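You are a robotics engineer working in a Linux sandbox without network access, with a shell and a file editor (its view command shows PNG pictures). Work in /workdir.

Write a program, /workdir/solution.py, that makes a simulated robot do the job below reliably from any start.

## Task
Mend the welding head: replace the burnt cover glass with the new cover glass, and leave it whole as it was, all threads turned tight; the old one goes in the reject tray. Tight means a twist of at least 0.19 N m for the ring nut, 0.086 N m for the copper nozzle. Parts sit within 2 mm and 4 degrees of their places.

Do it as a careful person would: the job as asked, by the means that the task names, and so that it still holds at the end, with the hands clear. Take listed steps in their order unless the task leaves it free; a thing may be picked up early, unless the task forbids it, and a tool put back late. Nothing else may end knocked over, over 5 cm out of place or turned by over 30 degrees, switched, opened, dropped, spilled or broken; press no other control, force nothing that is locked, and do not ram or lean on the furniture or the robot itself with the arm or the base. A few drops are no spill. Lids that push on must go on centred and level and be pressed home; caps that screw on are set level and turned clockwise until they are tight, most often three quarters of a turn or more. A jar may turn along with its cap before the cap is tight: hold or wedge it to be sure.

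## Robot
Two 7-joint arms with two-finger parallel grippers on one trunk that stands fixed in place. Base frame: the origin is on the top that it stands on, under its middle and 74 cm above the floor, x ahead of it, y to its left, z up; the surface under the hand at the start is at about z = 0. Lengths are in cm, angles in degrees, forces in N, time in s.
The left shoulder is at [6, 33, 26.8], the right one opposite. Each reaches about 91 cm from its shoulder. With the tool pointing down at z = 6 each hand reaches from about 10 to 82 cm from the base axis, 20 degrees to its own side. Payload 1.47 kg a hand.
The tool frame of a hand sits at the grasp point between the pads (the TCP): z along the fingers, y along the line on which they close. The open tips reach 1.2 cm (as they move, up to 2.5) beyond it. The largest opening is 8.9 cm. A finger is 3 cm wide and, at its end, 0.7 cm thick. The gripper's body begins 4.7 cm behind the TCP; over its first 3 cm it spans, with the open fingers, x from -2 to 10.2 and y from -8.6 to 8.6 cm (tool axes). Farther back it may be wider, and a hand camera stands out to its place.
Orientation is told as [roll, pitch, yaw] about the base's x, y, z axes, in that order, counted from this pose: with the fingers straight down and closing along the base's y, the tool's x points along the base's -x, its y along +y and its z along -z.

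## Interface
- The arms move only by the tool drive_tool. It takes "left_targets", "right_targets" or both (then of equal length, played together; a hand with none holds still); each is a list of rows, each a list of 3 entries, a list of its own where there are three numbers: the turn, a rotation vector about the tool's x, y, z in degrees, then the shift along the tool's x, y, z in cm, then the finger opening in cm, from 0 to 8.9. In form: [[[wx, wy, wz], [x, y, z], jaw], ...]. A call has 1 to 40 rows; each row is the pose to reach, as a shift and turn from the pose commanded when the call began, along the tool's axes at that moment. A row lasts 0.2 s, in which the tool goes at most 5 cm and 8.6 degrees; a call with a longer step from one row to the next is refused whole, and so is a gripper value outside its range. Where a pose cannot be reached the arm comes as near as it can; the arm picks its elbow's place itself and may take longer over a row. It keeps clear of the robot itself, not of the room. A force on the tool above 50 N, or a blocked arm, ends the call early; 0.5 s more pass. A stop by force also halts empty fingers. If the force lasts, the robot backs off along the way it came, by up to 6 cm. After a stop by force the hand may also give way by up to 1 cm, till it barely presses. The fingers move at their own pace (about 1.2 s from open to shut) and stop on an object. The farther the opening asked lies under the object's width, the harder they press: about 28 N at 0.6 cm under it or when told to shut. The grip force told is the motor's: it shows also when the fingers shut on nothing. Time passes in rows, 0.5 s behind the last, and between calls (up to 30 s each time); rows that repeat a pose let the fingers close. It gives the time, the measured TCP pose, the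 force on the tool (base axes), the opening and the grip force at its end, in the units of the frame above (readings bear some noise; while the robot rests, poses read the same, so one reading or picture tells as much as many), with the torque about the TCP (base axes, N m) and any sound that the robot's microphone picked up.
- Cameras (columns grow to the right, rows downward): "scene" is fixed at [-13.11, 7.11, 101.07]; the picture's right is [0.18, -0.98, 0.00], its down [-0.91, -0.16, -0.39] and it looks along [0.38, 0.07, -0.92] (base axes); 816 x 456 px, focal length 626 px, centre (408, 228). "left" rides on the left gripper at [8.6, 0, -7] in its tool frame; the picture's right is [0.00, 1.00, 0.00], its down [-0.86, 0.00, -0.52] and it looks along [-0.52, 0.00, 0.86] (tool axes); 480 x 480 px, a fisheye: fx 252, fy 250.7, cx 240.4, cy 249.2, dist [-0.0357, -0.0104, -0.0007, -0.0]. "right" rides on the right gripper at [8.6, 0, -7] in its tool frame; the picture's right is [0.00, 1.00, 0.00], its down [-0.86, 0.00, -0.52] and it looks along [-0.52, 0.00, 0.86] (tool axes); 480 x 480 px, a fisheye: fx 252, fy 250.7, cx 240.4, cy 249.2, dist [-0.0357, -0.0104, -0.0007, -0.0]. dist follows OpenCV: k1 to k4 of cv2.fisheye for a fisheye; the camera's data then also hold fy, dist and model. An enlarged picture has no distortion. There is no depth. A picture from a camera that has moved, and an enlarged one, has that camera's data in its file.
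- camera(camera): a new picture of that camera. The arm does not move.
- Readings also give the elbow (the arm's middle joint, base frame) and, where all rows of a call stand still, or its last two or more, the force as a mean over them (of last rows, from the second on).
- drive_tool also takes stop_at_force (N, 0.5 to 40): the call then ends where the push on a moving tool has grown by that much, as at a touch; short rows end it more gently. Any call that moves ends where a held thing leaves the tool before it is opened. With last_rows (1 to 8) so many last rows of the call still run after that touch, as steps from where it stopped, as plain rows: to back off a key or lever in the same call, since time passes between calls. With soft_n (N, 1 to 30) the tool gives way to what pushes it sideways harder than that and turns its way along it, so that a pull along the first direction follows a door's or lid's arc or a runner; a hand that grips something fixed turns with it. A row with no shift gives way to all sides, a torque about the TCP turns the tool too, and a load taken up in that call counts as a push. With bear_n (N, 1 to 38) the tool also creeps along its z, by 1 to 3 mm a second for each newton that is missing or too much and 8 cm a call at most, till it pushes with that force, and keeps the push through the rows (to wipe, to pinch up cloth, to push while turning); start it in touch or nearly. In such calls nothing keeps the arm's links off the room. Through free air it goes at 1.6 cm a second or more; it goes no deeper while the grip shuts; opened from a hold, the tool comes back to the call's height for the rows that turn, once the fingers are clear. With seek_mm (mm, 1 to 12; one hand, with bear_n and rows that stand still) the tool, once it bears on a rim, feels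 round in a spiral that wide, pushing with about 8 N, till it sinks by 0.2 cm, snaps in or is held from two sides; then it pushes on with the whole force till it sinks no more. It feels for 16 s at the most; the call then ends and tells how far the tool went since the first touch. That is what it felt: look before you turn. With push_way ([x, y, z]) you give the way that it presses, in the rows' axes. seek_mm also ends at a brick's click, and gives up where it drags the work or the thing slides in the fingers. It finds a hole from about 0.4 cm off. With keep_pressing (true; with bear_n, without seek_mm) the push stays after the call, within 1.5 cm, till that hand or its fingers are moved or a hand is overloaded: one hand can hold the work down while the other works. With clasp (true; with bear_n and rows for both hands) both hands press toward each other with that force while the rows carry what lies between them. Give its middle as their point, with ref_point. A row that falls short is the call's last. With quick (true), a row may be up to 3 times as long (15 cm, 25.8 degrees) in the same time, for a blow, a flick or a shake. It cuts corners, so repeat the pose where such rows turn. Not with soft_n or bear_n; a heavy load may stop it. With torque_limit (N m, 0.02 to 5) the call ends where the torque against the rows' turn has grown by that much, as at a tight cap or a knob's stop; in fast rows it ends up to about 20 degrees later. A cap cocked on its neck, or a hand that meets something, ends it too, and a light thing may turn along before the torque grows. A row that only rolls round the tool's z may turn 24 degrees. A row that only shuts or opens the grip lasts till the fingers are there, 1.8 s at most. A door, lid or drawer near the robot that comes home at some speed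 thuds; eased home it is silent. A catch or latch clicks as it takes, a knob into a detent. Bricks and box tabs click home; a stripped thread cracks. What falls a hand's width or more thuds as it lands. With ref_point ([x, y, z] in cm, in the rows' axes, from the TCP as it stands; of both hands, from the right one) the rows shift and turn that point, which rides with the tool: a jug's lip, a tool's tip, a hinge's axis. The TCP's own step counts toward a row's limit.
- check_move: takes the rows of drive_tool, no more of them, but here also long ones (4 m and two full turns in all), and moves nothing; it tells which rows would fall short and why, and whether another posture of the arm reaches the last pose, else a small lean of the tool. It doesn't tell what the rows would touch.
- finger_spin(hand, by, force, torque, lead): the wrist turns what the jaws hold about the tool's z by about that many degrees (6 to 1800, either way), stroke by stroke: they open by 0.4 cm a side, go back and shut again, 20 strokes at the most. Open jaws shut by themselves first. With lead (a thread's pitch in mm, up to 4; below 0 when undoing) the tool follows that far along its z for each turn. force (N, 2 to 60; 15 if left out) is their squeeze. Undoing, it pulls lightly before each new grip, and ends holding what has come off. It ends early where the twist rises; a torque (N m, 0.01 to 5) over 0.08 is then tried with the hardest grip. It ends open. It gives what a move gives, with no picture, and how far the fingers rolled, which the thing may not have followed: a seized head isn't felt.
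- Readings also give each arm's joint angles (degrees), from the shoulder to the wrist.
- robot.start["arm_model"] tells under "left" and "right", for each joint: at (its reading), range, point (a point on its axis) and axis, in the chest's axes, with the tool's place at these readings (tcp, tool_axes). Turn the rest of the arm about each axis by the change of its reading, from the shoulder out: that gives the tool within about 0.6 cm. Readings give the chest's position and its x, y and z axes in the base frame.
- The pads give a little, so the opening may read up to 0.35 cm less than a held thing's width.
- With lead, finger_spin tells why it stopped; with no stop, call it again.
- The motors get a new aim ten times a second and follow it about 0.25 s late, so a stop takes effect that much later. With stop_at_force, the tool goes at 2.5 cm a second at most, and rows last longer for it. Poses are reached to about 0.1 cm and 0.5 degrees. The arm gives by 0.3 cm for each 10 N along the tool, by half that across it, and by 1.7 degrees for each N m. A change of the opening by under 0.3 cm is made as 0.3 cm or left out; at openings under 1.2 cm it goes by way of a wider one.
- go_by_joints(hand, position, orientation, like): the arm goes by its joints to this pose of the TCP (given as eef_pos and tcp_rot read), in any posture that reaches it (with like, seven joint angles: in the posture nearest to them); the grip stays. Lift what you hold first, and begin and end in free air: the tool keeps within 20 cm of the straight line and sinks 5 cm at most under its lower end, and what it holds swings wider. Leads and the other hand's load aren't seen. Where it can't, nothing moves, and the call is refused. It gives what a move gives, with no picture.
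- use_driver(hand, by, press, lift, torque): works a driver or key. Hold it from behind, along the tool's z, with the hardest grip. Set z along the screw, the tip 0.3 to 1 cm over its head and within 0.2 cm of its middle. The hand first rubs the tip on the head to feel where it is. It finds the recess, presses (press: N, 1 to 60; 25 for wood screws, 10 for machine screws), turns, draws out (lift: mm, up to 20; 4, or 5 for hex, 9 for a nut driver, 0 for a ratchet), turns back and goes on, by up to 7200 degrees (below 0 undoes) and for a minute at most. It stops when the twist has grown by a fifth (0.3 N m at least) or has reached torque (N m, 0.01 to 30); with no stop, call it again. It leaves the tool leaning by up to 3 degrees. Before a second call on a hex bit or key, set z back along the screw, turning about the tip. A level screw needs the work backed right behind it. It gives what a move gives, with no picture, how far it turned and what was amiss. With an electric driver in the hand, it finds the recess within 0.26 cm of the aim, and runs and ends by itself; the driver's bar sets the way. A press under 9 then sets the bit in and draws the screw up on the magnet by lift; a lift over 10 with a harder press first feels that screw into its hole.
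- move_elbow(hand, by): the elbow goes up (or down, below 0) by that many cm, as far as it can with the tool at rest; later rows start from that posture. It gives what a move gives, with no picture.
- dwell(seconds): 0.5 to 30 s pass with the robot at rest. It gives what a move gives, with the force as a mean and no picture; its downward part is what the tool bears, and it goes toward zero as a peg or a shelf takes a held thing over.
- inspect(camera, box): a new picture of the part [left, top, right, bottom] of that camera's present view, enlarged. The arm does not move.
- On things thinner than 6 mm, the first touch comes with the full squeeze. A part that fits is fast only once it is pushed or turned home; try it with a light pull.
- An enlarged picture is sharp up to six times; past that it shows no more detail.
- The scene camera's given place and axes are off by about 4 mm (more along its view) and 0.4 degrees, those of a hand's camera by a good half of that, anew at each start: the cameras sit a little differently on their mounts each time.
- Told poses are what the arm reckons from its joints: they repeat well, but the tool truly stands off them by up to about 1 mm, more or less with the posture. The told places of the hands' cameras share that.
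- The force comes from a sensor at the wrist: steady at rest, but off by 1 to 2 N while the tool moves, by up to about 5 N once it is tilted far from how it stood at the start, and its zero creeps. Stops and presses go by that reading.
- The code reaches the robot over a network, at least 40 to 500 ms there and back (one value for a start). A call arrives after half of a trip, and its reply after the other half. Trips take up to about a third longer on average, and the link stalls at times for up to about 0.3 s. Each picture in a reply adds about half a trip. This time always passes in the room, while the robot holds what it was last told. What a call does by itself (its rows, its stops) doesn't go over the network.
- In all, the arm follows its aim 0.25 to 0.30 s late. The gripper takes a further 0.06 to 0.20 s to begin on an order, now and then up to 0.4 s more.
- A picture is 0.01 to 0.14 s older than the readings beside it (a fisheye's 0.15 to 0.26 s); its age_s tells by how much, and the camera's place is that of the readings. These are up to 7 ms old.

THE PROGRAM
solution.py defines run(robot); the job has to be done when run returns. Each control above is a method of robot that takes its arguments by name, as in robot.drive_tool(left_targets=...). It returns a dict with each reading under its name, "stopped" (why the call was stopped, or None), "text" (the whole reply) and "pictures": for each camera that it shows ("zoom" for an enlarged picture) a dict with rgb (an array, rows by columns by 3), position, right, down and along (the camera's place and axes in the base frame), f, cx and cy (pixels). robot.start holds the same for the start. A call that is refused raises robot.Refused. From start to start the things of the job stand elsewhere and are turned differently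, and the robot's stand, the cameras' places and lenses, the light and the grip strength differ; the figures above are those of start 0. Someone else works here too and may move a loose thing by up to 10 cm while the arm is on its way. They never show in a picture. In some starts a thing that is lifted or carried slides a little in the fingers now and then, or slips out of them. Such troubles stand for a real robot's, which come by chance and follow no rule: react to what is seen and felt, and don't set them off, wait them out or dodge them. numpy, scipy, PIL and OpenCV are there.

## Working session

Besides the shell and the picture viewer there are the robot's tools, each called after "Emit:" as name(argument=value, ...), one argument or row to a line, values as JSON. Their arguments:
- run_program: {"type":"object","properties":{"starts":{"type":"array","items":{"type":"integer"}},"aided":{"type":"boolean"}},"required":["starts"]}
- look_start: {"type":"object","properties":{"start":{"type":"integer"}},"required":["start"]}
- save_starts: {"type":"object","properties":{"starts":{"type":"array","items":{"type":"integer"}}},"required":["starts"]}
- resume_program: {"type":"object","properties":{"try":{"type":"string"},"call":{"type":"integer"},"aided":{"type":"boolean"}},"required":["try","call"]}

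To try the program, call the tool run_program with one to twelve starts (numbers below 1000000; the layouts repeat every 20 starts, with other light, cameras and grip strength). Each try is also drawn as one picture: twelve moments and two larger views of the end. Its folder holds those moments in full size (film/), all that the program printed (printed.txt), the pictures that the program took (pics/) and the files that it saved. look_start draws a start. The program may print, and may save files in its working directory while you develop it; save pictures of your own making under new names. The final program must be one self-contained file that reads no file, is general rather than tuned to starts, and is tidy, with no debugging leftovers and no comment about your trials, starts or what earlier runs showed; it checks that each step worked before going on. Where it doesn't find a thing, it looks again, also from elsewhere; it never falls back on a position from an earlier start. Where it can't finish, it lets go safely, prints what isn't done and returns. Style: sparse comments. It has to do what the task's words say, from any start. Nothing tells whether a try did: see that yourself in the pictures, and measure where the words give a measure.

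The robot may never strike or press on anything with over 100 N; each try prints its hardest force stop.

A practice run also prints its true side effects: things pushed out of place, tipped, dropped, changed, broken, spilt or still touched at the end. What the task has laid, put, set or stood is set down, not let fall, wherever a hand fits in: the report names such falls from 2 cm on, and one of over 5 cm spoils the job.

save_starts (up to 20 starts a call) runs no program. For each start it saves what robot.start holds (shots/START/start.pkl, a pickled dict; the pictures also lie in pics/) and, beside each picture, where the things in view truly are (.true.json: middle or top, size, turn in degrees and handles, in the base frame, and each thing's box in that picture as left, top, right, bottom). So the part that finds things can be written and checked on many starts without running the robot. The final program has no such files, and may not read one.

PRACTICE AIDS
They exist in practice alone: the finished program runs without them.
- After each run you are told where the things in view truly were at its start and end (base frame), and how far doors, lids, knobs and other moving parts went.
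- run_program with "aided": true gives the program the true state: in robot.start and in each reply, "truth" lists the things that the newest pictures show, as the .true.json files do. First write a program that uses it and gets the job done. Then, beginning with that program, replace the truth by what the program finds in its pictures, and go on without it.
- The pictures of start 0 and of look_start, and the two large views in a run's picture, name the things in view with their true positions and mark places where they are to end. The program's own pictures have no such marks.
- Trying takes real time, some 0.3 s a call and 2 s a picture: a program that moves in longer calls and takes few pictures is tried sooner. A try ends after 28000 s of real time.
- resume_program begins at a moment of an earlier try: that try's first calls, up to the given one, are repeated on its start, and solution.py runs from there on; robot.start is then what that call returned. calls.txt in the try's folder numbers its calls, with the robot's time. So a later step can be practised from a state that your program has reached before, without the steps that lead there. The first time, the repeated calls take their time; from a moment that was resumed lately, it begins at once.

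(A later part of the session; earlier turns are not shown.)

Emit:
run_program(
  starts=[1,2,3,5,7,13,14,18],
  aided=true,
)

```text
start 1: the program ran to its end; ended at 49 s after 49 calls; force stops 0; side effects: none; picture: runs/013_start1/film.png
truly, at the start (base frame, cm): new cover glass middle [17.8, -18.8, 0.8], turned 64.0 degrees; nose cone middle [27.0, 10.0, 11.4], turned -90.0 degrees; spatter shield middle [27.0, 10.0, 13.9], turned -90.0 degrees; ring nut middle [27.0, 10.0, 9.0], turned -90.0 degrees; copper nozzle middle [27.0, 10.0, 15.8], turned -90.0 degrees; reject tray top [33.3, -10.7, 0.4], turned -154.0 degrees; leaflet middle [53.9, 11.2, 13.3], turned -97.0 degrees; reject tray middle [33.3, -10.7, 1.3], turned -154.0 degrees
truly, at the end (base frame, cm): new cover glass middle [17.8, -18.8, 0.8], turned 66.0 degrees; nose cone middle [27.0, 10.0, 11.4], turned -90.0 degrees; spatter shield middle [27.0, 10.0, 13.9], turned -90.0 degrees; ring nut middle [27.0, 10.0, 9.0], turned -90.0 degrees; copper nozzle middle [27.0, 10.0, 15.8], turned -90.0 degrees; reject tray top [33.3, -10.7, 0.4], turned -154.0 degrees; reject tray middle [33.3, -10.7, 1.3], turned -154.0 degrees
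7.2 j7=-91.3 
      * new cover glass [17.8, -18.8, 9.4] yaw 64.0 tilt 0
[r] t=28.5 p=[24.98, -0.04, 12.03] rpy=[0.1, 0.0, 0.0] F=[-0.1, -0.1, -0.5] T=[0.01, -0.01, 0.0] o=3.0 g=16.7 j7=-84.8 
      * new cover glass [25.0, 0.1, 9.4] yaw 64.0 tilt 0
[r] t=30.7 p=[17.78, -18.75, 12.01] rpy=[0.0, 0.0, -0.1] F=[0.0, 0.3, -0.2] T=[-0.03, -0.01, -0.01] o=3.0 g=16.8 j7=-91.7 
      * new cover glass [17.8, -18.8, 9.4] yaw 64.0 tilt 0
[r] t=32.0 p=[17.8, -18.77, 4.01] rpy=[0.1, 0.0, -0.1] F=[0.1, 0.0, -0.5] T=[0.0, 0.02, 0.0] o=3.0 g=17.2 j7=-89.4 
      * new cover glass [17.8, -18.8, 1.4] yaw 64.0 tilt 0
[r] t=33.7 p=[17.8, -18.78, 3.38] rpy=[0.1, 0.0, 0.0] F=[-0.1, 0.1, -0.4] T=[-0.01, -0.01, 0.01] o=3.0 g=16.5 j7=-88.6 stopped in row 4 (right hand): the force on the tool changed by as much as was asked; the commanded pose now lies on the row's line, as far along as t
[r] t=34.9 p=[17.8, -18.78, 3.37] rpy=[0.0, 0.0, 0.0] F=[0.1, -0.2, -0.3] T=[0.03, 0.01, 0.01] o=4.19 g=0.1 j7=-88.6 
[r] t=36.9 p=[17.8, -18.78, 3.37] rpy=[0.0, 0.0, 0.0] F=[0.0, -0.1, -0.2] T=[0.02, 0.01, 0.0] o=3.0 g=16.3 j7=-88.6 
[r] t=37.9 p=[17.76, -18.78, 6.99] rpy=[0.0, 0.1, 0.0] F=[0.1, -0.2, -0.7] T=[0.04, 0.02, 0.0] o=3.0 g=16.3 j7=-92.0 
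      * new cover glass [17.8, -18.8, 4.4] yaw 65.0 tilt 0
[r] t=39.3 p=[17.78, -18.78, 12.02] rpy=[0.0, 0.1, 0.0] F=[0.1, 0.2, -0.5] T=[-0.03, 0.02, 0.0] o=3.0 g=17.0 j7=-92.1 
      * new cover glass [17.8, -18.8, 9.4] yaw 65.0 tilt 0
[r] t=41.5 p=[25.0, 0.07, 11.99] rpy=[0.0, 0.0, 0.0] F=[0.0, 0.0, -0.2] T=[0.01, 0.01, 0.0] o=3.0 g=16.3 j7=-86.3 
      * new cover glass [25.0, 0.1, 9.5] yaw 65.0 tilt 0
[r] t=43.7 p=[17.75, -18.77, 12.0] rpy=[0.0, 0.0, 0.0] F=[-0.2, -0.2, -0.3] T=[0.03, -0.01, -0.01] o=3.0 g=16.7 j7=-92.4 
      * new cover glass [17.7, -18.8, 9.4] yaw 65.0 tilt 0
[r] t=45.0 p=[17.78, -18.78, 3.99] rpy=[0.1, 0.0, 0.0] F=[0.2, -0.3, -0.4] T=[0.04, 0.03, 0.0] o=3.0 g=16.5 j7=-89.9 
      * new cover glass [17.8, -18.8, 1.4] yaw 65.0 tilt 0
[r] t=46.8 p=[17.8, -18.74, 3.34] rpy=[0.0, 0.0, 0.0] F=[0.1, -0.2, -0.3] T=[0.04, 0.02, 0.0] o=3.0 g=16.8 j7=-89.1 stopped in row 4 (right hand): the force on the tool changed by as much as was asked; the commanded pose now lies on the row's line, as far along as t
[r] t=48.0 p=[17.8, -18.75, 3.34] rpy=[0.0, 0.0, 0.0] F=[-0.1, -0.2, 0.0] T=[0.04, -0.02, 0.0] o=4.19 g=0.2 j7=-89.1 
[r] t=49.2 p=[17.78, -18.77, 12.0] rpy=[0.2, -0.1, 0.0] F=[0.4, 0.0, -0.1] T=[0.02, 0.07, 0.0] o=4.19 g=0.1 j7=-92.8

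start 2: the program ran to its end; ended at 46 s after 50 calls; force stops 0; side effects: none; picture: runs/013_start2/film.png
truly, at the start (base frame, cm): new cover glass middle [12.1, 0.9, 0.8], turned 85.0 degrees; nose cone middle [27.0, 25.0, 11.4], turned -90.0 degrees; spatter shield middle [27.0, 25.0, 13.9], turned -90.0 degrees; ring nut middle [27.0, 25.0, 9.0], turned -90.0 degrees; copper nozzle middle [27.0, 25.0, 15.8], turned -90.0 degrees; reject tray top [21.6, 7.5, 0.4], turned -84.0 degrees; leaflet middle [51.1, 30.2, 13.3], turned -71.0 degrees; reject tray middle [21.6, 7.5, 1.3], turned -84.0 degrees
truly, at the end (base frame, cm): new cover glass middle [12.1, 0.9, 0.8], turned 86.0 degrees; nose cone middle [27.0, 25.0, 11.4], turned -90.0 degrees; spatter shield middle [27.0, 25.0, 13.9], turned -90.0 degrees; ring nut middle [27.0, 25.0, 9.0], turned -90.0 degrees; copper nozzle middle [27.0, 25.0, 15.8], turned -90.0 degrees; reject tray top [21.6, 7.5, 0.4], turned -84.0 degrees; reject tray middle [21.6, 7.5, 1.3], turned -84.0 degrees
  * new cover glass [12.0, 0.9, 9.4] yaw 86.0 tilt 0
[r] t=26.1 p=[25.06, -0.05, 12.03] rpy=[0.0, 0.0, -0.2] F=[0.0, 0.0, -0.1] T=[0.0, -0.01, 0.0] o=2.95 g=27.1 j7=-121.8 
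      * new cover glass [25.0, 0.0, 9.4] yaw 65.0 tilt 0
[r] t=27.9 p=[12.1, 0.83, 12.07] rpy=[-0.1, 0.0, 20.0] F=[0.1, -0.1, -0.2] T=[0.02, 0.0, 0.0] o=2.95 g=26.9 j7=-126.8 
      * new cover glass [12.1, 0.8, 9.4] yaw 86.0 tilt 0
[r] t=29.3 p=[12.11, 0.85, 4.02] rpy=[-0.1, 0.0, 20.0] F=[-0.1, -0.1, -0.1] T=[0.01, -0.02, -0.01] o=2.95 g=26.8 j7=-120.7 
      * new cover glass [12.1, 0.8, 1.4] yaw 86.0 tilt 0
[r] t=30.9 p=[12.13, 0.94, 3.46] rpy=[-0.1, 0.0, 20.0] F=[0.1, -0.2, 0.4] T=[0.03, -0.02, 0.0] o=2.95 g=26.9 j7=-119.6 stopped in row 4 (right hand): the force on the tool changed by as much as was asked; the commanded pose now lies on the row's line, as far along as t
[r] t=32.2 p=[12.13, 0.94, 3.45] rpy=[-0.1, 0.0, 20.0] F=[-0.2, 0.0, -0.1] T=[0.0, -0.03, 0.0] o=4.2 g=0.0 j7=-119.6 
[r] t=34.1 p=[12.13, 0.91, 3.46] rpy=[-0.1, 0.0, 20.0] F=[-0.1, -0.1, 0.1] T=[0.01, -0.02, 0.0] o=2.95 g=27.3 j7=-119.7 
[r] t=35.1 p=[12.15, 0.89, 7.03] rpy=[-0.1, 0.0, 20.0] F=[0.0, -0.1, -0.3] T=[0.01, -0.01, 0.0] o=2.95 g=26.8 j7=-124.2 
      * new cover glass [12.1, 0.9, 4.4] yaw 86.0 tilt 0
[r] t=36.5 p=[12.12, 0.84, 12.03] rpy=[-0.1, 0.0, 20.0] F=[-0.2, 0.0, -0.3] T=[0.0, -0.04, 0.0] o=2.95 g=27.6 j7=-127.0 
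      * new cover glass [12.1, 0.8, 9.4] yaw 86.0 tilt 0
[r] t=38.3 p=[25.04, -0.02, 11.99] rpy=[-0.1, 0.2, -0.2] F=[-0.2, 0.3, -0.4] T=[-0.03, -0.05, -0.01] o=2.95 g=27.4 j7=-122.2 
      * new cover glass [25.0, 0.0, 9.3] yaw 66.0 tilt 0
[r] t=40.0 p=[12.07, 0.82, 12.01] rpy=[0.0, -0.1, 19.8] F=[-0.2, 0.1, -0.3] T=[-0.02, -0.04, 0.0] o=2.95 g=27.3 j7=-126.9 
      * new cover glass [12.0, 0.8, 9.3] yaw 86.0 tilt 0
[r] t=41.4 p=[12.06, 0.82, 4.02] rpy=[0.1, -0.1, 19.8] F=[-0.2, 0.0, -0.2] T=[0.0, -0.04, 0.0] o=2.95 g=26.8 j7=-120.5 
      * new cover glass [12.0, 0.8, 1.4] yaw 85.0 tilt 0
[r] t=43.0 p=[12.12, 0.89, 3.46] rpy=[0.0, -0.1, 19.8] F=[-0.3, 0.1, 0.0] T=[-0.01, -0.05, 0.0] o=2.95 g=27.1 j7=-119.5 stopped in row 4 (right hand): the force on the tool changed by as much as was asked; the commanded pose now lies on the row's line, as far along as t
[r] t=44.4 p=[12.11, 0.89, 3.45] rpy=[0.0, -0.1, 19.8] F=[-0.3, 0.0, 0.1] T=[0.0, -0.05, 0.0] o=4.16 g=0.2 j7=-119.5 
[r] t=45.7 p=[12.08, 0.84, 11.97] rpy=[0.0, -0.1, 20.2] F=[0.2, 0.2, -0.1] T=[-0.02, 0.02, 0.0] o=4.2 g=0.1 j7=-127.3

start 3: the program ran to its end; ended at 49 s after 49 calls; force stops 0; side effects: none; picture: runs/013_start3/film.png
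truly, at the start (base frame, cm): new cover glass middle [32.3, -8.3, 0.8], turned -50.0 degrees; nose cone middle [27.0, 10.0, 11.4], turned -90.0 degrees; spatter shield middle [27.0, 10.0, 13.9], turned -90.0 degrees; ring nut middle [27.0, 10.0, 9.0], turned -90.0 degrees; copper nozzle middle [27.0, 10.0, 15.8], turned -90.0 degrees; reject tray top [13.9, 3.6, 0.4], turned 126.0 degrees; leaflet middle [53.7, 14.1, 13.3], turned -103.0 degrees
truly, at the end (base frame, cm): new cover glass middle [32.3, -8.2, 0.8], turned -45.0 degrees; nose cone middle [27.0, 10.0, 11.4], turned -90.0 degrees; spatter shield middle [27.0, 10.0, 13.9], turned -90.0 degrees; ring nut middle [27.0, 10.0, 9.0], turned -90.0 degrees; copper nozzle middle [27.0, 10.0, 15.8], turned -90.0 degrees; reject tray top [13.9, 3.6, 0.4], turned 126.0 degrees; reject tray middle [13.9, 3.6, 1.3], turned 126.0 degrees; leaflet middle [53.7, 14.1, 13.3], turned -103.0 degrees
137.7 
      * new cover glass [32.3, -8.2, 9.4] yaw -45.0 tilt 0
[r] t=29.2 p=[24.93, 0.04, 11.95] rpy=[0.1, 0.0, 0.0] F=[-0.1, 0.2, -0.3] T=[-0.02, -0.01, 0.01] o=2.88 g=15.7 j7=-122.2 
      * new cover glass [24.9, 0.1, 9.4] yaw -45.0 tilt 0
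[r] t=30.9 p=[32.36, -8.3, 11.94] rpy=[0.0, 0.1, 0.0] F=[0.5, -0.1, -0.6] T=[0.02, 0.09, 0.0] o=2.88 g=15.1 j7=-138.2 
      * new cover glass [32.3, -8.2, 9.0] yaw -45.0 tilt 0
[r] t=32.5 p=[32.26, -8.32, 3.93] rpy=[0.1, 0.1, 0.0] F=[0.1, 0.3, -0.3] T=[-0.04, 0.02, 0.01] o=2.88 g=15.6 j7=-136.6 
      * new cover glass [32.2, -8.3, 1.0] yaw -45.0 tilt 0
[r] t=34.0 p=[32.3, -8.31, 3.69] rpy=[0.1, 0.1, 0.0] F=[0.0, 0.1, -0.1] T=[0.0, 0.01, 0.01] o=2.88 g=15.7 j7=-136.5 stopped in row 3 (right hand): the force on the tool changed by as much as was asked; the commanded pose now lies on the row's line, as far along as t
[r] t=35.1 p=[32.31, -8.31, 3.69] rpy=[0.1, 0.1, 0.0] F=[0.1, 0.1, -0.2] T=[-0.01, 0.03, 0.01] o=4.17 g=0.1 j7=-136.5 
[r] t=37.2 p=[32.31, -8.31, 3.69] rpy=[0.1, 0.1, 0.0] F=[0.2, 0.2, -0.1] T=[-0.01, 0.04, 0.01] o=2.88 g=16.4 j7=-136.5 
[r] t=38.3 p=[32.29, -8.28, 7.02] rpy=[0.0, 0.1, 0.0] F=[0.2, 0.0, -0.3] T=[0.01, 0.03, 0.0] o=2.88 g=16.7 j7=-137.5 
      * new cover glass [32.3, -8.2, 4.1] yaw -45.0 tilt 0
[r] t=39.9 p=[32.34, -8.29, 12.1] rpy=[0.1, 0.0, 0.0] F=[0.1, 0.2, -0.4] T=[-0.02, 0.02, 0.0] o=2.88 g=16.5 j7=-138.3 
      * new cover glass [32.3, -8.2, 9.2] yaw -45.0 tilt 0
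[r] t=41.6 p=[25.0, 0.03, 12.01] rpy=[0.1, 0.0, 0.0] F=[0.0, 0.0, -0.5] T=[0.0, 0.01, 0.01] o=2.88 g=16.0 j7=-122.4 
      * new cover glass [25.0, 0.1, 9.1] yaw -45.0 tilt 0
[r] t=43.4 p=[32.29, -8.33, 11.96] rpy=[0.0, 0.1, 0.0] F=[0.2, -0.1, -0.6] T=[0.01, 0.03, 0.01] o=2.88 g=16.4 j7=-138.3 
      * new cover glass [32.2, -8.3, 9.1] yaw -45.0 tilt 0
[r] t=44.9 p=[32.31, -8.29, 4.03] rpy=[0.1, 0.0, 0.0] F=[-0.1, 0.5, -0.4] T=[-0.09, 0.0, 0.01] o=2.88 g=16.4 j7=-136.6 
      * new cover glass [32.3, -8.2, 1.2] yaw -45.0 tilt 0
[r] t=46.5 p=[32.35, -8.29, 3.69] rpy=[0.1, 0.0, 0.0] F=[0.4, 0.1, 0.1] T=[-0.02, 0.06, 0.0] o=2.88 g=16.4 j7=-136.4 stopped in row 3 (right hand): the force on the tool changed by as much as was asked; the commanded pose now lies on the row's line, as far along as t
[r] t=47.8 p=[32.35, -8.29, 3.69] rpy=[0.1, 0.1, 0.0] F=[0.1, 0.0, 0.0] T=[0.0, 0.02, 0.01] o=4.23 g=0.0 j7=-136.4 
[r] t=49.1 p=[32.29, -8.32, 12.01] rpy=[0.2, 0.0, 0.0] F=[0.3, 0.0, -0.2] T=[0.01, 0.05, 0.0] o=4.23 g=0.0 j7=-138.5

start 5: the program ran to its end; ended at 71 s after 49 calls; force stops 0; side effects: none; picture: runs/013_start5/film.png
truly, at the start (base frame, cm): new cover glass middle [24.7, -6.4, 0.8], turned 96.0 degrees; nose cone middle [27.0, 10.0, 11.4], turned -90.0 degrees; spatter shield middle [27.0, 10.0, 13.9], turned -90.0 degrees; ring nut middle [27.0, 10.0, 9.0], turned -90.0 degrees; copper nozzle middle [27.0, 10.0, 15.8], turned -90.0 degrees; reject tray top [26.4, -18.7, 0.4], turned -56.0 degrees; leaflet middle [52.1, 14.1, 13.3], turned -74.0 degrees; reject tray middle [26.4, -18.7, 1.3], turned -56.0 degrees
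truly, at the end (base frame, cm): new cover glass middle [24.7, -6.4, 0.8], turned 96.0 degrees; nose cone middle [27.0, 10.0, 11.4], turned -90.0 degrees; spatter shield middle [27.0, 10.0, 13.9], turned -90.0 degrees; ring nut middle [27.0, 10.0, 9.0], turned -90.0 degrees; copper nozzle middle [27.0, 10.0, 15.8], turned -90.0 degrees; reject tray top [26.4, -18.7, 0.4], turned -56.0 degrees; reject tray middle [26.4, -18.7, 1.3], turned -56.0 degrees; leaflet middle [52.1, 14.1, 13.3], turned -74.0 degrees
=26.7 j7=-126.1 
      * new cover glass [24.7, -6.4, 9.4] yaw 96.0 tilt 0
[r] t=41.2 p=[24.95, 0.02, 12.07] rpy=[-0.1, 0.1, 0.1] F=[0.0, -0.1, 0.1] T=[0.02, 0.01, 0.0] o=2.95 g=27.1 j7=-120.9 
      * new cover glass [25.0, 0.0, 9.4] yaw 96.0 tilt 0
[r] t=43.6 p=[24.68, -6.39, 11.97] rpy=[-0.2, 0.1, 0.1] F=[0.1, -0.2, 0.2] T=[0.04, 0.01, 0.0] o=2.95 g=26.9 j7=-126.3 
      * new cover glass [24.7, -6.3, 9.4] yaw 96.0 tilt 0
[r] t=46.0 p=[24.66, -6.43, 4.0] rpy=[-0.1, 0.1, 0.1] F=[0.1, -0.3, 0.4] T=[0.04, 0.02, 0.0] o=2.95 g=27.4 j7=-125.5 
      * new cover glass [24.7, -6.4, 1.4] yaw 96.0 tilt 0
[r] t=48.7 p=[24.68, -6.41, 3.42] rpy=[-0.1, 0.1, 0.1] F=[0.1, -0.2, 0.6] T=[0.02, 0.01, 0.0] o=2.95 g=27.2 j7=-125.4 stopped in row 4 (right hand): the force on the tool changed by as much as was asked; the commanded pose now lies on the row's line, as far along as t
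[r] t=50.4 p=[24.68, -6.41, 3.41] rpy=[-0.2, 0.1, 0.1] F=[0.0, 0.1, 0.4] T=[-0.01, 0.01, 0.0] o=4.2 g=0.0 j7=-125.4 
[r] t=52.8 p=[24.68, -6.4, 3.42] rpy=[-0.2, 0.1, 0.1] F=[0.0, 0.1, 0.5] T=[-0.01, 0.01, 0.0] o=2.95 g=27.2 j7=-125.4 
[r] t=54.2 p=[24.65, -6.38, 6.94] rpy=[-0.1, 0.1, 0.1] F=[0.0, 0.0, -0.2] T=[-0.01, 0.01, 0.0] o=2.95 g=27.4 j7=-126.0 
      * new cover glass [24.7, -6.4, 4.3] yaw 96.0 tilt 0
[r] t=56.8 p=[24.68, -6.41, 11.98] rpy=[-0.2, 0.1, 0.1] F=[-0.2, -0.2, 0.3] T=[0.03, -0.03, 0.0] o=2.95 g=27.2 j7=-126.4 
      * new cover glass [24.7, -6.4, 9.4] yaw 96.0 tilt 0
[r] t=59.4 p=[24.95, 0.02, 11.95] rpy=[-0.1, 0.1, 0.1] F=[0.1, 0.0, 0.1] T=[0.0, 0.01, 0.01] o=2.95 g=26.8 j7=-121.0 
      * new cover glass [25.0, 0.0, 9.3] yaw 96.0 tilt 0
[r] t=61.8 p=[24.7, -6.41, 11.95] rpy=[-0.2, 0.1, 0.1] F=[0.1, 0.0, 0.1] T=[0.01, 0.02, 0.0] o=2.95 g=26.9 j7=-126.5 
      * new cover glass [24.7, -6.3, 9.4] yaw 96.0 tilt 0
[r] t=64.2 p=[24.65, -6.4, 3.97] rpy=[-0.1, 0.1, 0.1] F=[0.1, -0.2, 0.4] T=[0.04, 0.02, 0.0] o=2.95 g=27.5 j7=-125.6 
      * new cover glass [24.7, -6.4, 1.4] yaw 96.0 tilt 0
[r] t=67.0 p=[24.65, -6.38, 3.41] rpy=[-0.2, 0.1, 0.1] F=[0.2, -0.2, 0.5] T=[0.03, 0.01, 0.01] o=2.95 g=26.8 j7=-125.4 stopped in row 4 (right hand): the force on the tool changed by as much as was asked; the commanded pose now lies on the row's line, as far along as t
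[r] t=68.6 p=[24.65, -6.38, 3.4] rpy=[-0.2, 0.1, 0.1] F=[0.0, -0.2, 0.4] T=[0.04, 0.0, 0.01] o=4.15 g=0.0 j7=-125.4 
[r] t=70.3 p=[24.63, -6.38, 11.95] rpy=[-0.1, 0.0, 0.2] F=[0.0, -0.4, 0.0] T=[0.06, 0.0, 0.01] o=4.15 g=0.1 j7=-126.7

start 7: the program ran to its end; ended at 51 s after 49 calls; force stops 0; side effects: none; picture: runs/013_start7/film.png
truly, at the start (base frame, cm): new cover glass middle [39.8, 0.4, 0.8], turned 147.0 degrees; nose cone middle [32.0, 20.0, 11.4], turned -90.0 degrees; spatter shield middle [32.0, 20.0, 13.9], turned -90.0 degrees; ring nut middle [32.0, 20.0, 9.0], turned -90.0 degrees; copper nozzle middle [32.0, 20.0, 15.8], turned -90.0 degrees; reject tray top [40.9, -13.4, 0.4], turned -86.0 degrees; reject tray middle [40.9, -13.4, 1.3], turned -86.0 degrees; leaflet middle [62.2, 27.5, 13.3], turned -87.0 degrees
truly, at the end (base frame, cm): new cover glass middle [39.7, 0.4, 0.8], turned 146.0 degrees; nose cone middle [32.0, 20.0, 11.4], turned -90.0 degrees; spatter shield middle [32.0, 20.0, 13.9], turned -90.0 degrees; ring nut middle [32.0, 20.0, 9.0], turned -90.0 degrees; copper nozzle middle [32.0, 20.0, 15.8], turned -90.0 degrees; reject tray top [40.9, -13.4, 0.4], turned -86.0 degrees; reject tray middle [40.9, -13.4, 1.3], turned -86.0 degrees; leaflet middle [62.2, 27.5, 13.3], turned -87.0 degrees
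1] o=3.0 g=17.7 j7=-134.6 
      * new cover glass [39.8, 0.4, 9.5] yaw 147.0 tilt 0
[r] t=29.1 p=[25.0, -0.04, 11.99] rpy=[0.0, 0.1, 0.1] F=[0.3, 0.0, -0.3] T=[0.01, 0.04, 0.0] o=3.0 g=18.0 j7=-122.4 
      * new cover glass [25.0, 0.0, 9.4] yaw 147.0 tilt 0
[r] t=31.2 p=[39.84, 0.32, 12.0] rpy=[0.0, 0.1, 0.0] F=[0.0, -0.1, -0.2] T=[0.02, 0.0, 0.01] o=3.0 g=18.0 j7=-134.4 
      * new cover glass [39.7, 0.3, 9.4] yaw 147.0 tilt 0
[r] t=32.9 p=[39.82, 0.4, 3.98] rpy=[0.1, 0.1, 0.1] F=[0.0, 0.0, -0.3] T=[0.0, 0.0, 0.01] o=3.0 g=18.1 j7=-134.3 
      * new cover glass [39.7, 0.4, 1.4] yaw 147.0 tilt 0
[r] t=34.8 p=[39.83, 0.35, 3.35] rpy=[0.0, 0.2, 0.1] F=[-0.1, -0.3, 0.7] T=[0.01, 0.01, 0.01] o=3.0 g=18.0 j7=-134.1 stopped in row 4 (right hand): the force on the tool changed by as much as was asked; the commanded pose now lies on the row's line, as far along as t
[r] t=36.1 p=[39.83, 0.36, 3.34] rpy=[0.0, 0.2, 0.1] F=[0.0, -0.1, 0.0] T=[0.01, -0.01, 0.01] o=4.21 g=0.0 j7=-134.1 
[r] t=37.9 p=[39.84, 0.36, 3.34] rpy=[0.0, 0.2, 0.1] F=[0.0, 0.0, 0.2] T=[0.0, -0.01, 0.01] o=3.0 g=17.8 j7=-134.1 
[r] t=39.0 p=[39.8, 0.43, 7.04] rpy=[0.0, 0.2, 0.0] F=[-0.1, 0.0, -0.3] T=[-0.01, -0.02, 0.01] o=3.0 g=17.8 j7=-134.3 
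      * new cover glass [39.7, 0.4, 4.5] yaw 146.0 tilt 0
[r] t=40.6 p=[39.84, 0.46, 12.03] rpy=[0.0, 0.2, 0.0] F=[0.0, -0.1, -0.3] T=[0.01, -0.01, 0.01] o=3.0 g=18.1 j7=-134.7 
      * new cover glass [39.7, 0.4, 9.5] yaw 146.0 tilt 0
[r] t=42.6 p=[25.04, 0.01, 12.0] rpy=[0.0, 0.2, 0.0] F=[0.2, -0.1, -0.3] T=[0.02, 0.02, 0.02] o=3.0 g=17.8 j7=-122.1 
      * new cover glass [25.0, 0.0, 9.4] yaw 146.0 tilt 0
[r] t=44.6 p=[39.89, 0.39, 12.01] rpy=[0.0, 0.1, 0.0] F=[-0.1, 0.0, -0.3] T=[0.01, -0.03, 0.02] o=3.0 g=17.6 j7=-134.6 
      * new cover glass [39.8, 0.4, 9.5] yaw 146.0 tilt 0
[r] t=46.2 p=[39.79, 0.44, 3.96] rpy=[0.0, 0.1, 0.1] F=[0.0, 0.0, -0.1] T=[0.0, -0.01, 0.02] o=3.0 g=17.8 j7=-134.1 
      * new cover glass [39.7, 0.4, 1.4] yaw 146.0 tilt 0
[r] t=48.1 p=[39.8, 0.45, 3.33] rpy=[0.0, 0.2, 0.1] F=[0.0, -0.1, 0.5] T=[0.01, -0.02, 0.02] o=3.0 g=18.1 j7=-134.0 stopped in row 4 (right hand): the force on the tool changed by as much as was asked; the commanded pose now lies on the row's line, as far along as t
[r] t=49.2 p=[39.79, 0.44, 3.31] rpy=[0.0, 0.2, 0.1] F=[-0.1, 0.0, 0.1] T=[-0.01, -0.02, 0.02] o=4.21 g=0.0 j7=-134.0 
[r] t=50.5 p=[39.79, 0.37, 11.94] rpy=[0.0, 0.2, 0.1] F=[-0.3, -0.2, -0.2] T=[0.01, -0.04, 0.01] o=4.21 g=0.0 j7=-134.8

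start 13: the program ran to its end; ended at 43 s after 49 calls; force stops 0; side effects: none; picture: runs/013_start13/film.png
truly, at the start (base frame, cm): new cover glass middle [23.2, 10.2, 0.8], turned -129.0 degrees; nose cone middle [27.0, 20.0, 11.4], turned -90.0 degrees; spatter shield middle [27.0, 20.0, 13.9], turned -90.0 degrees; ring nut middle [27.0, 20.0, 9.0], turned -90.0 degrees; copper nozzle middle [27.0, 20.0, 15.8], turned -90.0 degrees; reject tray top [31.9, -1.4, 0.4], turned -116.0 degrees; leaflet middle [51.4, 11.7, 13.3], turned -85.0 degrees; reject tray middle [31.9, -1.4, 1.3], turned -116.0 degrees; bench bin middle [58.0, 62.0, 4.3], turned -90.0 degrees
truly, at the end (base frame, cm): new cover glass middle [23.2, 10.2, 0.8], turned -130.0 degrees; nose cone middle [27.0, 20.0, 11.4], turned -90.0 degrees; spatter shield middle [27.0, 20.0, 13.9], turned -90.0 degrees; ring nut middle [27.0, 20.0, 9.0], turned -90.0 degrees; copper nozzle middle [27.0, 20.0, 15.8], turned -90.0 degrees; reject tray top [31.9, -1.4, 0.4], turned -116.0 degrees; reject tray middle [31.9, -1.4, 1.3], turned -116.0 degrees; leaflet middle [51.4, 11.7, 13.3], turned -85.0 degrees
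aw -129.0 tilt 0
[r] t=25.0 p=[25.01, -0.06, 11.99] rpy=[0.0, -0.2, -0.1] F=[-0.1, 0.0, 0.1] T=[0.0, -0.01, 0.01] o=2.94 g=16.4 j7=-121.6 
      * new cover glass [25.0, 0.0, 9.4] yaw -129.0 tilt 0
[r] t=26.5 p=[23.16, 10.14, 12.02] rpy=[0.0, -0.2, -0.1] F=[-0.3, -0.1, 0.0] T=[0.01, -0.06, 0.01] o=2.94 g=16.7 j7=-108.8 
      * new cover glass [23.2, 10.2, 9.4] yaw -129.0 tilt 0
[r] t=27.8 p=[23.24, 10.16, 4.0] rpy=[0.0, -0.2, -0.1] F=[-0.1, -0.4, -0.1] T=[0.06, -0.03, 0.0] o=2.94 g=16.6 j7=-105.8 
      * new cover glass [23.3, 10.2, 1.4] yaw -129.0 tilt 0
[r] t=29.4 p=[23.25, 10.2, 3.36] rpy=[0.0, -0.2, -0.1] F=[-0.1, 0.1, 0.1] T=[-0.01, -0.04, 0.0] o=2.94 g=16.5 j7=-105.5 stopped in row 4 (right hand): the force on the tool changed by as much as was asked; the commanded pose now lies on the row's line, as far along as t
[r] t=30.6 p=[23.25, 10.2, 3.36] rpy=[0.0, -0.2, -0.1] F=[-0.3, 0.1, 0.1] T=[-0.02, -0.04, 0.0] o=4.15 g=0.0 j7=-105.5 
[r] t=32.5 p=[23.18, 10.17, 3.36] rpy=[0.0, -0.2, -0.1] F=[-0.4, 0.1, 0.2] T=[-0.02, -0.06, 0.0] o=2.94 g=16.9 j7=-105.4 
[r] t=33.5 p=[23.25, 10.15, 6.99] rpy=[0.0, -0.2, -0.1] F=[-0.4, -0.1, -0.2] T=[0.01, -0.07, -0.01] o=2.94 g=16.8 j7=-107.1 
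      * new cover glass [23.3, 10.2, 4.4] yaw -130.0 tilt 0
[r] t=34.8 p=[23.2, 10.16, 11.97] rpy=[0.0, -0.2, -0.1] F=[-0.4, -0.1, -0.1] T=[0.01, -0.06, 0.0] o=2.94 g=16.7 j7=-109.1 
      * new cover glass [23.2, 10.2, 9.4] yaw -130.0 tilt 0
[r] t=36.3 p=[24.99, -0.04, 12.05] rpy=[0.0, -0.2, -0.1] F=[-0.2, 0.0, -0.2] T=[0.0, -0.02, 0.0] o=2.94 g=17.2 j7=-121.6 
      * new cover glass [25.0, 0.0, 9.5] yaw -130.0 tilt 0
[r] t=37.8 p=[23.22, 10.23, 12.01] rpy=[0.0, -0.2, -0.1] F=[-0.2, -0.3, -0.2] T=[0.05, -0.02, 0.0] o=2.94 g=16.5 j7=-108.9 
      * new cover glass [23.3, 10.2, 9.4] yaw -130.0 tilt 0
[r] t=39.2 p=[23.2, 10.15, 3.99] rpy=[0.0, -0.2, -0.1] F=[0.0, -0.1, -0.1] T=[0.01, 0.0, 0.0] o=2.94 g=16.4 j7=-104.5 
      * new cover glass [23.2, 10.2, 1.4] yaw -130.0 tilt 0
[r] t=40.8 p=[23.2, 10.22, 3.34] rpy=[0.0, -0.2, 0.0] F=[-0.2, 0.1, 0.3] T=[-0.01, 0.0, 0.01] o=2.94 g=16.9 j7=-105.1 stopped in row 4 (right hand): the force on the tool changed by as much as was asked; the commanded pose now lies on the row's line, as far along as t
[r] t=42.0 p=[23.2, 10.22, 3.34] rpy=[0.0, -0.2, -0.1] F=[-0.3, -0.1, 0.1] T=[0.01, -0.05, 0.0] o=4.15 g=0.1 j7=-105.1 
[r] t=43.4 p=[23.19, 10.16, 12.09] rpy=[0.1, -0.2, -0.1] F=[-0.4, -0.1, 0.0] T=[0.01, -0.06, 0.0] o=4.15 g=0.1 j7=-109.0

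start 14: the program ran to its end; ended at 54 s after 49 calls; force stops 0; side effects: none; picture: runs/013_start14/film.png
truly, at the start (base frame, cm): new cover glass middle [4.6, 10.3, 0.8], turned 76.0 degrees; nose cone middle [12.0, 20.0, 11.4], turned -90.0 degrees; spatter shield middle [12.0, 20.0, 13.9], turned -90.0 degrees; ring nut middle [12.0, 20.0, 9.0], turned -90.0 degrees; copper nozzle middle [12.0, 20.0, 15.8], turned -90.0 degrees; reject tray top [12.6, 0.5, 0.4], turned -90.0 degrees; leaflet middle [38.3, 17.9, 13.3], turned -94.0 degrees; bench bin middle [43.0, 78.0, 4.3], turned -93.0 degrees; bench bin middle [43.0, 62.0, 4.3], turned -90.0 degrees
truly, at the end (base frame, cm): new cover glass middle [4.6, 10.4, 0.8], turned 75.0 degrees; nose cone middle [12.0, 20.0, 11.4], turned -90.0 degrees; spatter shield middle [12.0, 20.0, 13.9], turned -90.0 degrees; ring nut middle [12.0, 20.0, 9.0], turned -90.0 degrees; reject tray top [12.6, 0.5, 0.4], turned -90.0 degrees; reject tray middle [12.6, 0.5, 1.3], turned -90.0 degrees; leaflet middle [38.3, 17.9, 13.3], turned -94.0 degrees
0.01, -0.01] o=2.88 g=15.9 j7=-87.1 
      * new cover glass [4.6, 10.3, 9.4] yaw 76.0 tilt 0
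[r] t=29.9 p=[24.99, -0.04, 11.99] rpy=[0.0, 0.1, 0.1] F=[0.0, 0.1, -0.3] T=[-0.02, -0.01, 0.01] o=2.88 g=15.6 j7=-122.2 
      * new cover glass [25.0, 0.0, 9.5] yaw 76.0 tilt 0
[r] t=32.4 p=[4.6, 10.34, 12.02] rpy=[0.0, 0.1, 0.2] F=[0.3, 0.1, -0.2] T=[-0.01, 0.03, 0.0] o=2.88 g=16.0 j7=-87.0 
      * new cover glass [4.6, 10.4, 9.5] yaw 76.0 tilt 0
[r] t=34.1 p=[4.61, 10.33, 4.0] rpy=[0.0, 0.1, 0.1] F=[0.2, 0.2, -0.2] T=[-0.02, 0.01, 0.0] o=2.88 g=16.3 j7=-79.4 
      * new cover glass [4.6, 10.3, 1.4] yaw 75.0 tilt 0
[r] t=36.1 p=[4.68, 10.35, 3.33] rpy=[0.1, 0.1, 0.1] F=[0.0, 0.3, 0.3] T=[-0.02, 0.0, 0.01] o=2.88 g=16.0 j7=-78.7 stopped in row 4 (right hand): the force on the tool changed by as much as was asked; the commanded pose now lies on the row's line, as far along as t
[r] t=37.5 p=[4.68, 10.35, 3.33] rpy=[0.0, 0.1, 0.1] F=[0.1, 0.2, 0.0] T=[-0.03, 0.01, 0.01] o=4.16 g=0.1 j7=-78.7 
[r] t=39.4 p=[4.68, 10.35, 3.33] rpy=[0.0, 0.1, 0.1] F=[0.0, 0.2, 0.2] T=[-0.02, -0.01, 0.0] o=2.88 g=15.4 j7=-78.7 
[r] t=40.5 p=[4.62, 10.28, 6.99] rpy=[0.1, 0.1, 0.1] F=[0.1, 0.3, -0.3] T=[-0.03, 0.02, 0.0] o=2.88 g=16.1 j7=-82.6 
      * new cover glass [4.6, 10.3, 4.4] yaw 75.0 tilt 0
[r] t=42.2 p=[4.61, 10.28, 12.02] rpy=[0.0, 0.1, 0.1] F=[0.1, 0.2, -0.4] T=[-0.03, 0.0, -0.01] o=2.88 g=16.2 j7=-87.1 
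      * new cover glass [4.6, 10.3, 9.5] yaw 75.0 tilt 0
[r] t=44.7 p=[25.05, -0.03, 11.97] rpy=[0.0, 0.1, 0.1] F=[-0.2, 0.3, -0.4] T=[-0.04, -0.04, 0.0] o=2.88 g=16.4 j7=-122.3 
      * new cover glass [25.0, 0.0, 9.5] yaw 75.0 tilt 0
[r] t=47.2 p=[4.64, 10.33, 12.0] rpy=[0.1, 0.1, 0.1] F=[0.0, 0.1, -0.3] T=[-0.01, -0.01, -0.01] o=2.88 g=15.3 j7=-87.0 
      * new cover glass [4.6, 10.4, 9.5] yaw 75.0 tilt 0
[r] t=48.9 p=[4.66, 10.27, 3.98] rpy=[0.0, 0.1, 0.1] F=[0.0, 0.3, -0.2] T=[-0.04, 0.01, 0.01] o=2.88 g=16.1 j7=-78.3 
      * new cover glass [4.6, 10.3, 1.5] yaw 75.0 tilt 0
[r] t=50.8 p=[4.65, 10.35, 3.32] rpy=[0.1, 0.1, 0.1] F=[0.1, 0.3, 0.2] T=[-0.01, 0.02, 0.0] o=2.88 g=16.3 j7=-77.4 stopped in row 4 (right hand): the force on the tool changed by as much as was asked; the commanded pose now lies on the row's line, as far along as t
[r] t=52.2 p=[4.65, 10.34, 3.32] rpy=[0.1, 0.1, 0.1] F=[0.1, 0.2, -0.1] T=[-0.04, 0.01, 0.0] o=4.16 g=0.0 j7=-77.4 
[r] t=53.5 p=[4.63, 10.33, 12.05] rpy=[0.2, 0.1, 0.1] F=[0.0, 0.2, -0.3] T=[-0.03, -0.01, 0.0] o=4.16 g=0.1 j7=-86.9

start 18: the program ran to its end; ended at 58 s after 51 calls; force stops 0; side effects: none; picture: runs/013_start18/film.png
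truly, at the start (base frame, cm): new cover glass middle [3.5, -7.9, 0.8], turned -82.0 degrees; nose cone middle [17.0, 20.0, 11.4], turned -90.0 degrees; spatter shield middle [17.0, 20.0, 13.9], turned -90.0 degrees; ring nut middle [17.0, 20.0, 9.0], turned -90.0 degrees; copper nozzle middle [17.0, 20.0, 15.8], turned -90.0 degrees; reject tray top [27.8, -10.0, 0.4], turned -79.0 degrees; leaflet middle [41.2, 27.2, 13.3], turned -80.0 degrees; bench bin middle [48.0, 62.0, 4.3], turned -90.0 degrees; reject tray middle [27.8, -10.0, 1.3], turned -79.0 degrees
truly, at the end (base frame, cm): new cover glass middle [3.5, -7.9, 0.8], turned -82.0 degrees; nose cone middle [17.0, 20.0, 11.4], turned -90.0 degrees; spatter shield middle [17.0, 20.0, 13.9], turned -90.0 degrees; ring nut middle [17.0, 20.0, 9.0], turned -90.0 degrees; copper nozzle middle [17.0, 20.0, 15.8], turned -90.0 degrees; reject tray top [27.8, -10.0, 0.4], turned -79.0 degrees; reject tray middle [27.8, -10.0, 1.3], turned -79.0 degrees
1, -19.8] F=[0.2, 0.0, -0.4] T=[0.0, 0.03, 0.0] o=3.0 g=27.2 j7=-83.2 head pan, tilt: [21.2, 71.7]
      * new cover glass [3.5, -8.0, 9.4] yaw -82.0 tilt 0
[r] t=37.3 p=[3.45, -7.9, 4.03] rpy=[0.0, 0.1, -19.7] F=[0.3, -0.2, -0.4] T=[0.05, 0.04, 0.0] o=3.0 g=26.6 j7=-82.6 head pan, tilt: [21.2, 71.7]
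      * new cover glass [3.4, -7.9, 1.4] yaw -82.0 tilt 0
[r] t=39.3 p=[3.45, -7.9, 3.41] rpy=[-0.1, 0.1, -19.8] F=[0.2, -0.1, 0.3] T=[0.01, 0.04, 0.0] o=3.0 g=27.4 j7=-82.3 head pan, tilt: [21.2, 71.7] / stopped in row 4 (right hand): the force on the tool changed by as much as was asked; the commanded pose now lies on th
[r] t=40.7 p=[3.45, -7.9, 3.4] rpy=[-0.1, 0.1, -19.8] F=[0.2, 0.1, 0.2] T=[0.0, 0.03, 0.0] o=4.2 g=0.1 j7=-82.3 head pan, tilt: [21.2, 71.7]
[r] t=42.7 p=[3.44, -7.9, 3.41] rpy=[-0.1, 0.1, -19.8] F=[0.3, 0.0, 0.4] T=[0.0, 0.05, 0.0] o=3.0 g=26.8 j7=-82.3 head pan, tilt: [21.2, 71.7]
[r] t=43.9 p=[3.46, -7.93, 7.0] rpy=[-0.1, 0.0, -19.8] F=[0.1, -0.1, 0.1] T=[0.0, 0.02, -0.01] o=3.0 g=27.2 j7=-83.0 head pan, tilt: [21.2, 71.7]
      * new cover glass [3.5, -7.9, 4.4] yaw -82.0 tilt 0
[r] t=45.8 p=[3.47, -7.9, 12.01] rpy=[-0.1, 0.1, -19.8] F=[0.3, -0.1, -0.1] T=[0.02, 0.04, 0.0] o=3.0 g=26.4 j7=-82.8 head pan, tilt: [21.2, 71.7]
      * new cover glass [3.5, -7.9, 9.4] yaw -82.0 tilt 0
[r] t=48.4 p=[25.07, 0.06, 11.95] rpy=[-0.2, 0.0, -0.1] F=[0.0, 0.1, -0.3] T=[-0.01, -0.02, 0.0] o=3.0 g=26.9 j7=-121.2 head pan, tilt: [21.2, 71.7]
      * new cover glass [25.0, 0.1, 9.4] yaw -62.0 tilt 0
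[r] t=51.0 p=[3.5, -7.94, 11.99] rpy=[-0.1, 0.0, -19.9] F=[0.3, 0.1, -0.3] T=[-0.01, 0.04, -0.01] o=3.0 g=27.6 j7=-83.0 head pan, tilt: [21.2, 71.7]
      * new cover glass [3.5, -7.9, 9.4] yaw -82.0 tilt 0
[r] t=52.8 p=[3.43, -7.92, 4.0] rpy=[0.0, 0.0, -19.9] F=[0.2, 0.1, -0.2] T=[-0.01, 0.04, -0.01] o=3.0 g=27.4 j7=-82.3 head pan, tilt: [21.2, 71.7]
      * new cover glass [3.4, -7.9, 1.4] yaw -82.0 tilt 0
[r] t=54.9 p=[3.51, -7.87, 3.42] rpy=[0.0, 0.0, -19.9] F=[-0.1, 0.2, 0.4] T=[-0.02, 0.0, -0.01] o=3.0 g=27.6 j7=-82.1 head pan, tilt: [21.2, 71.7] / stopped in row 4 (right hand): the force on the tool changed by as much as was asked; the commanded pose now lies on th
[r] t=56.3 p=[3.51, -7.87, 3.42] rpy=[0.0, 0.0, -19.9] F=[0.1, 0.2, 0.0] T=[-0.02, 0.0, 0.0] o=4.2 g=0.0 j7=-82.1 head pan, tilt: [21.2, 71.7]
[r] t=57.7 p=[3.49, -7.91, 11.99] rpy=[0.1, 0.1, -19.9] F=[-0.1, -0.1, 0.1] T=[0.02, -0.02, -0.02] o=4.2 g=0.1 j7=-82.7 head pan, tilt: [21.2, 71.7]
```

```bash
cd /workdir; ls runs | tail -8
```

```text
013_start1
013_start13
013_start14
013_start18
013_start2
013_start3
013_start5
013_start7
```

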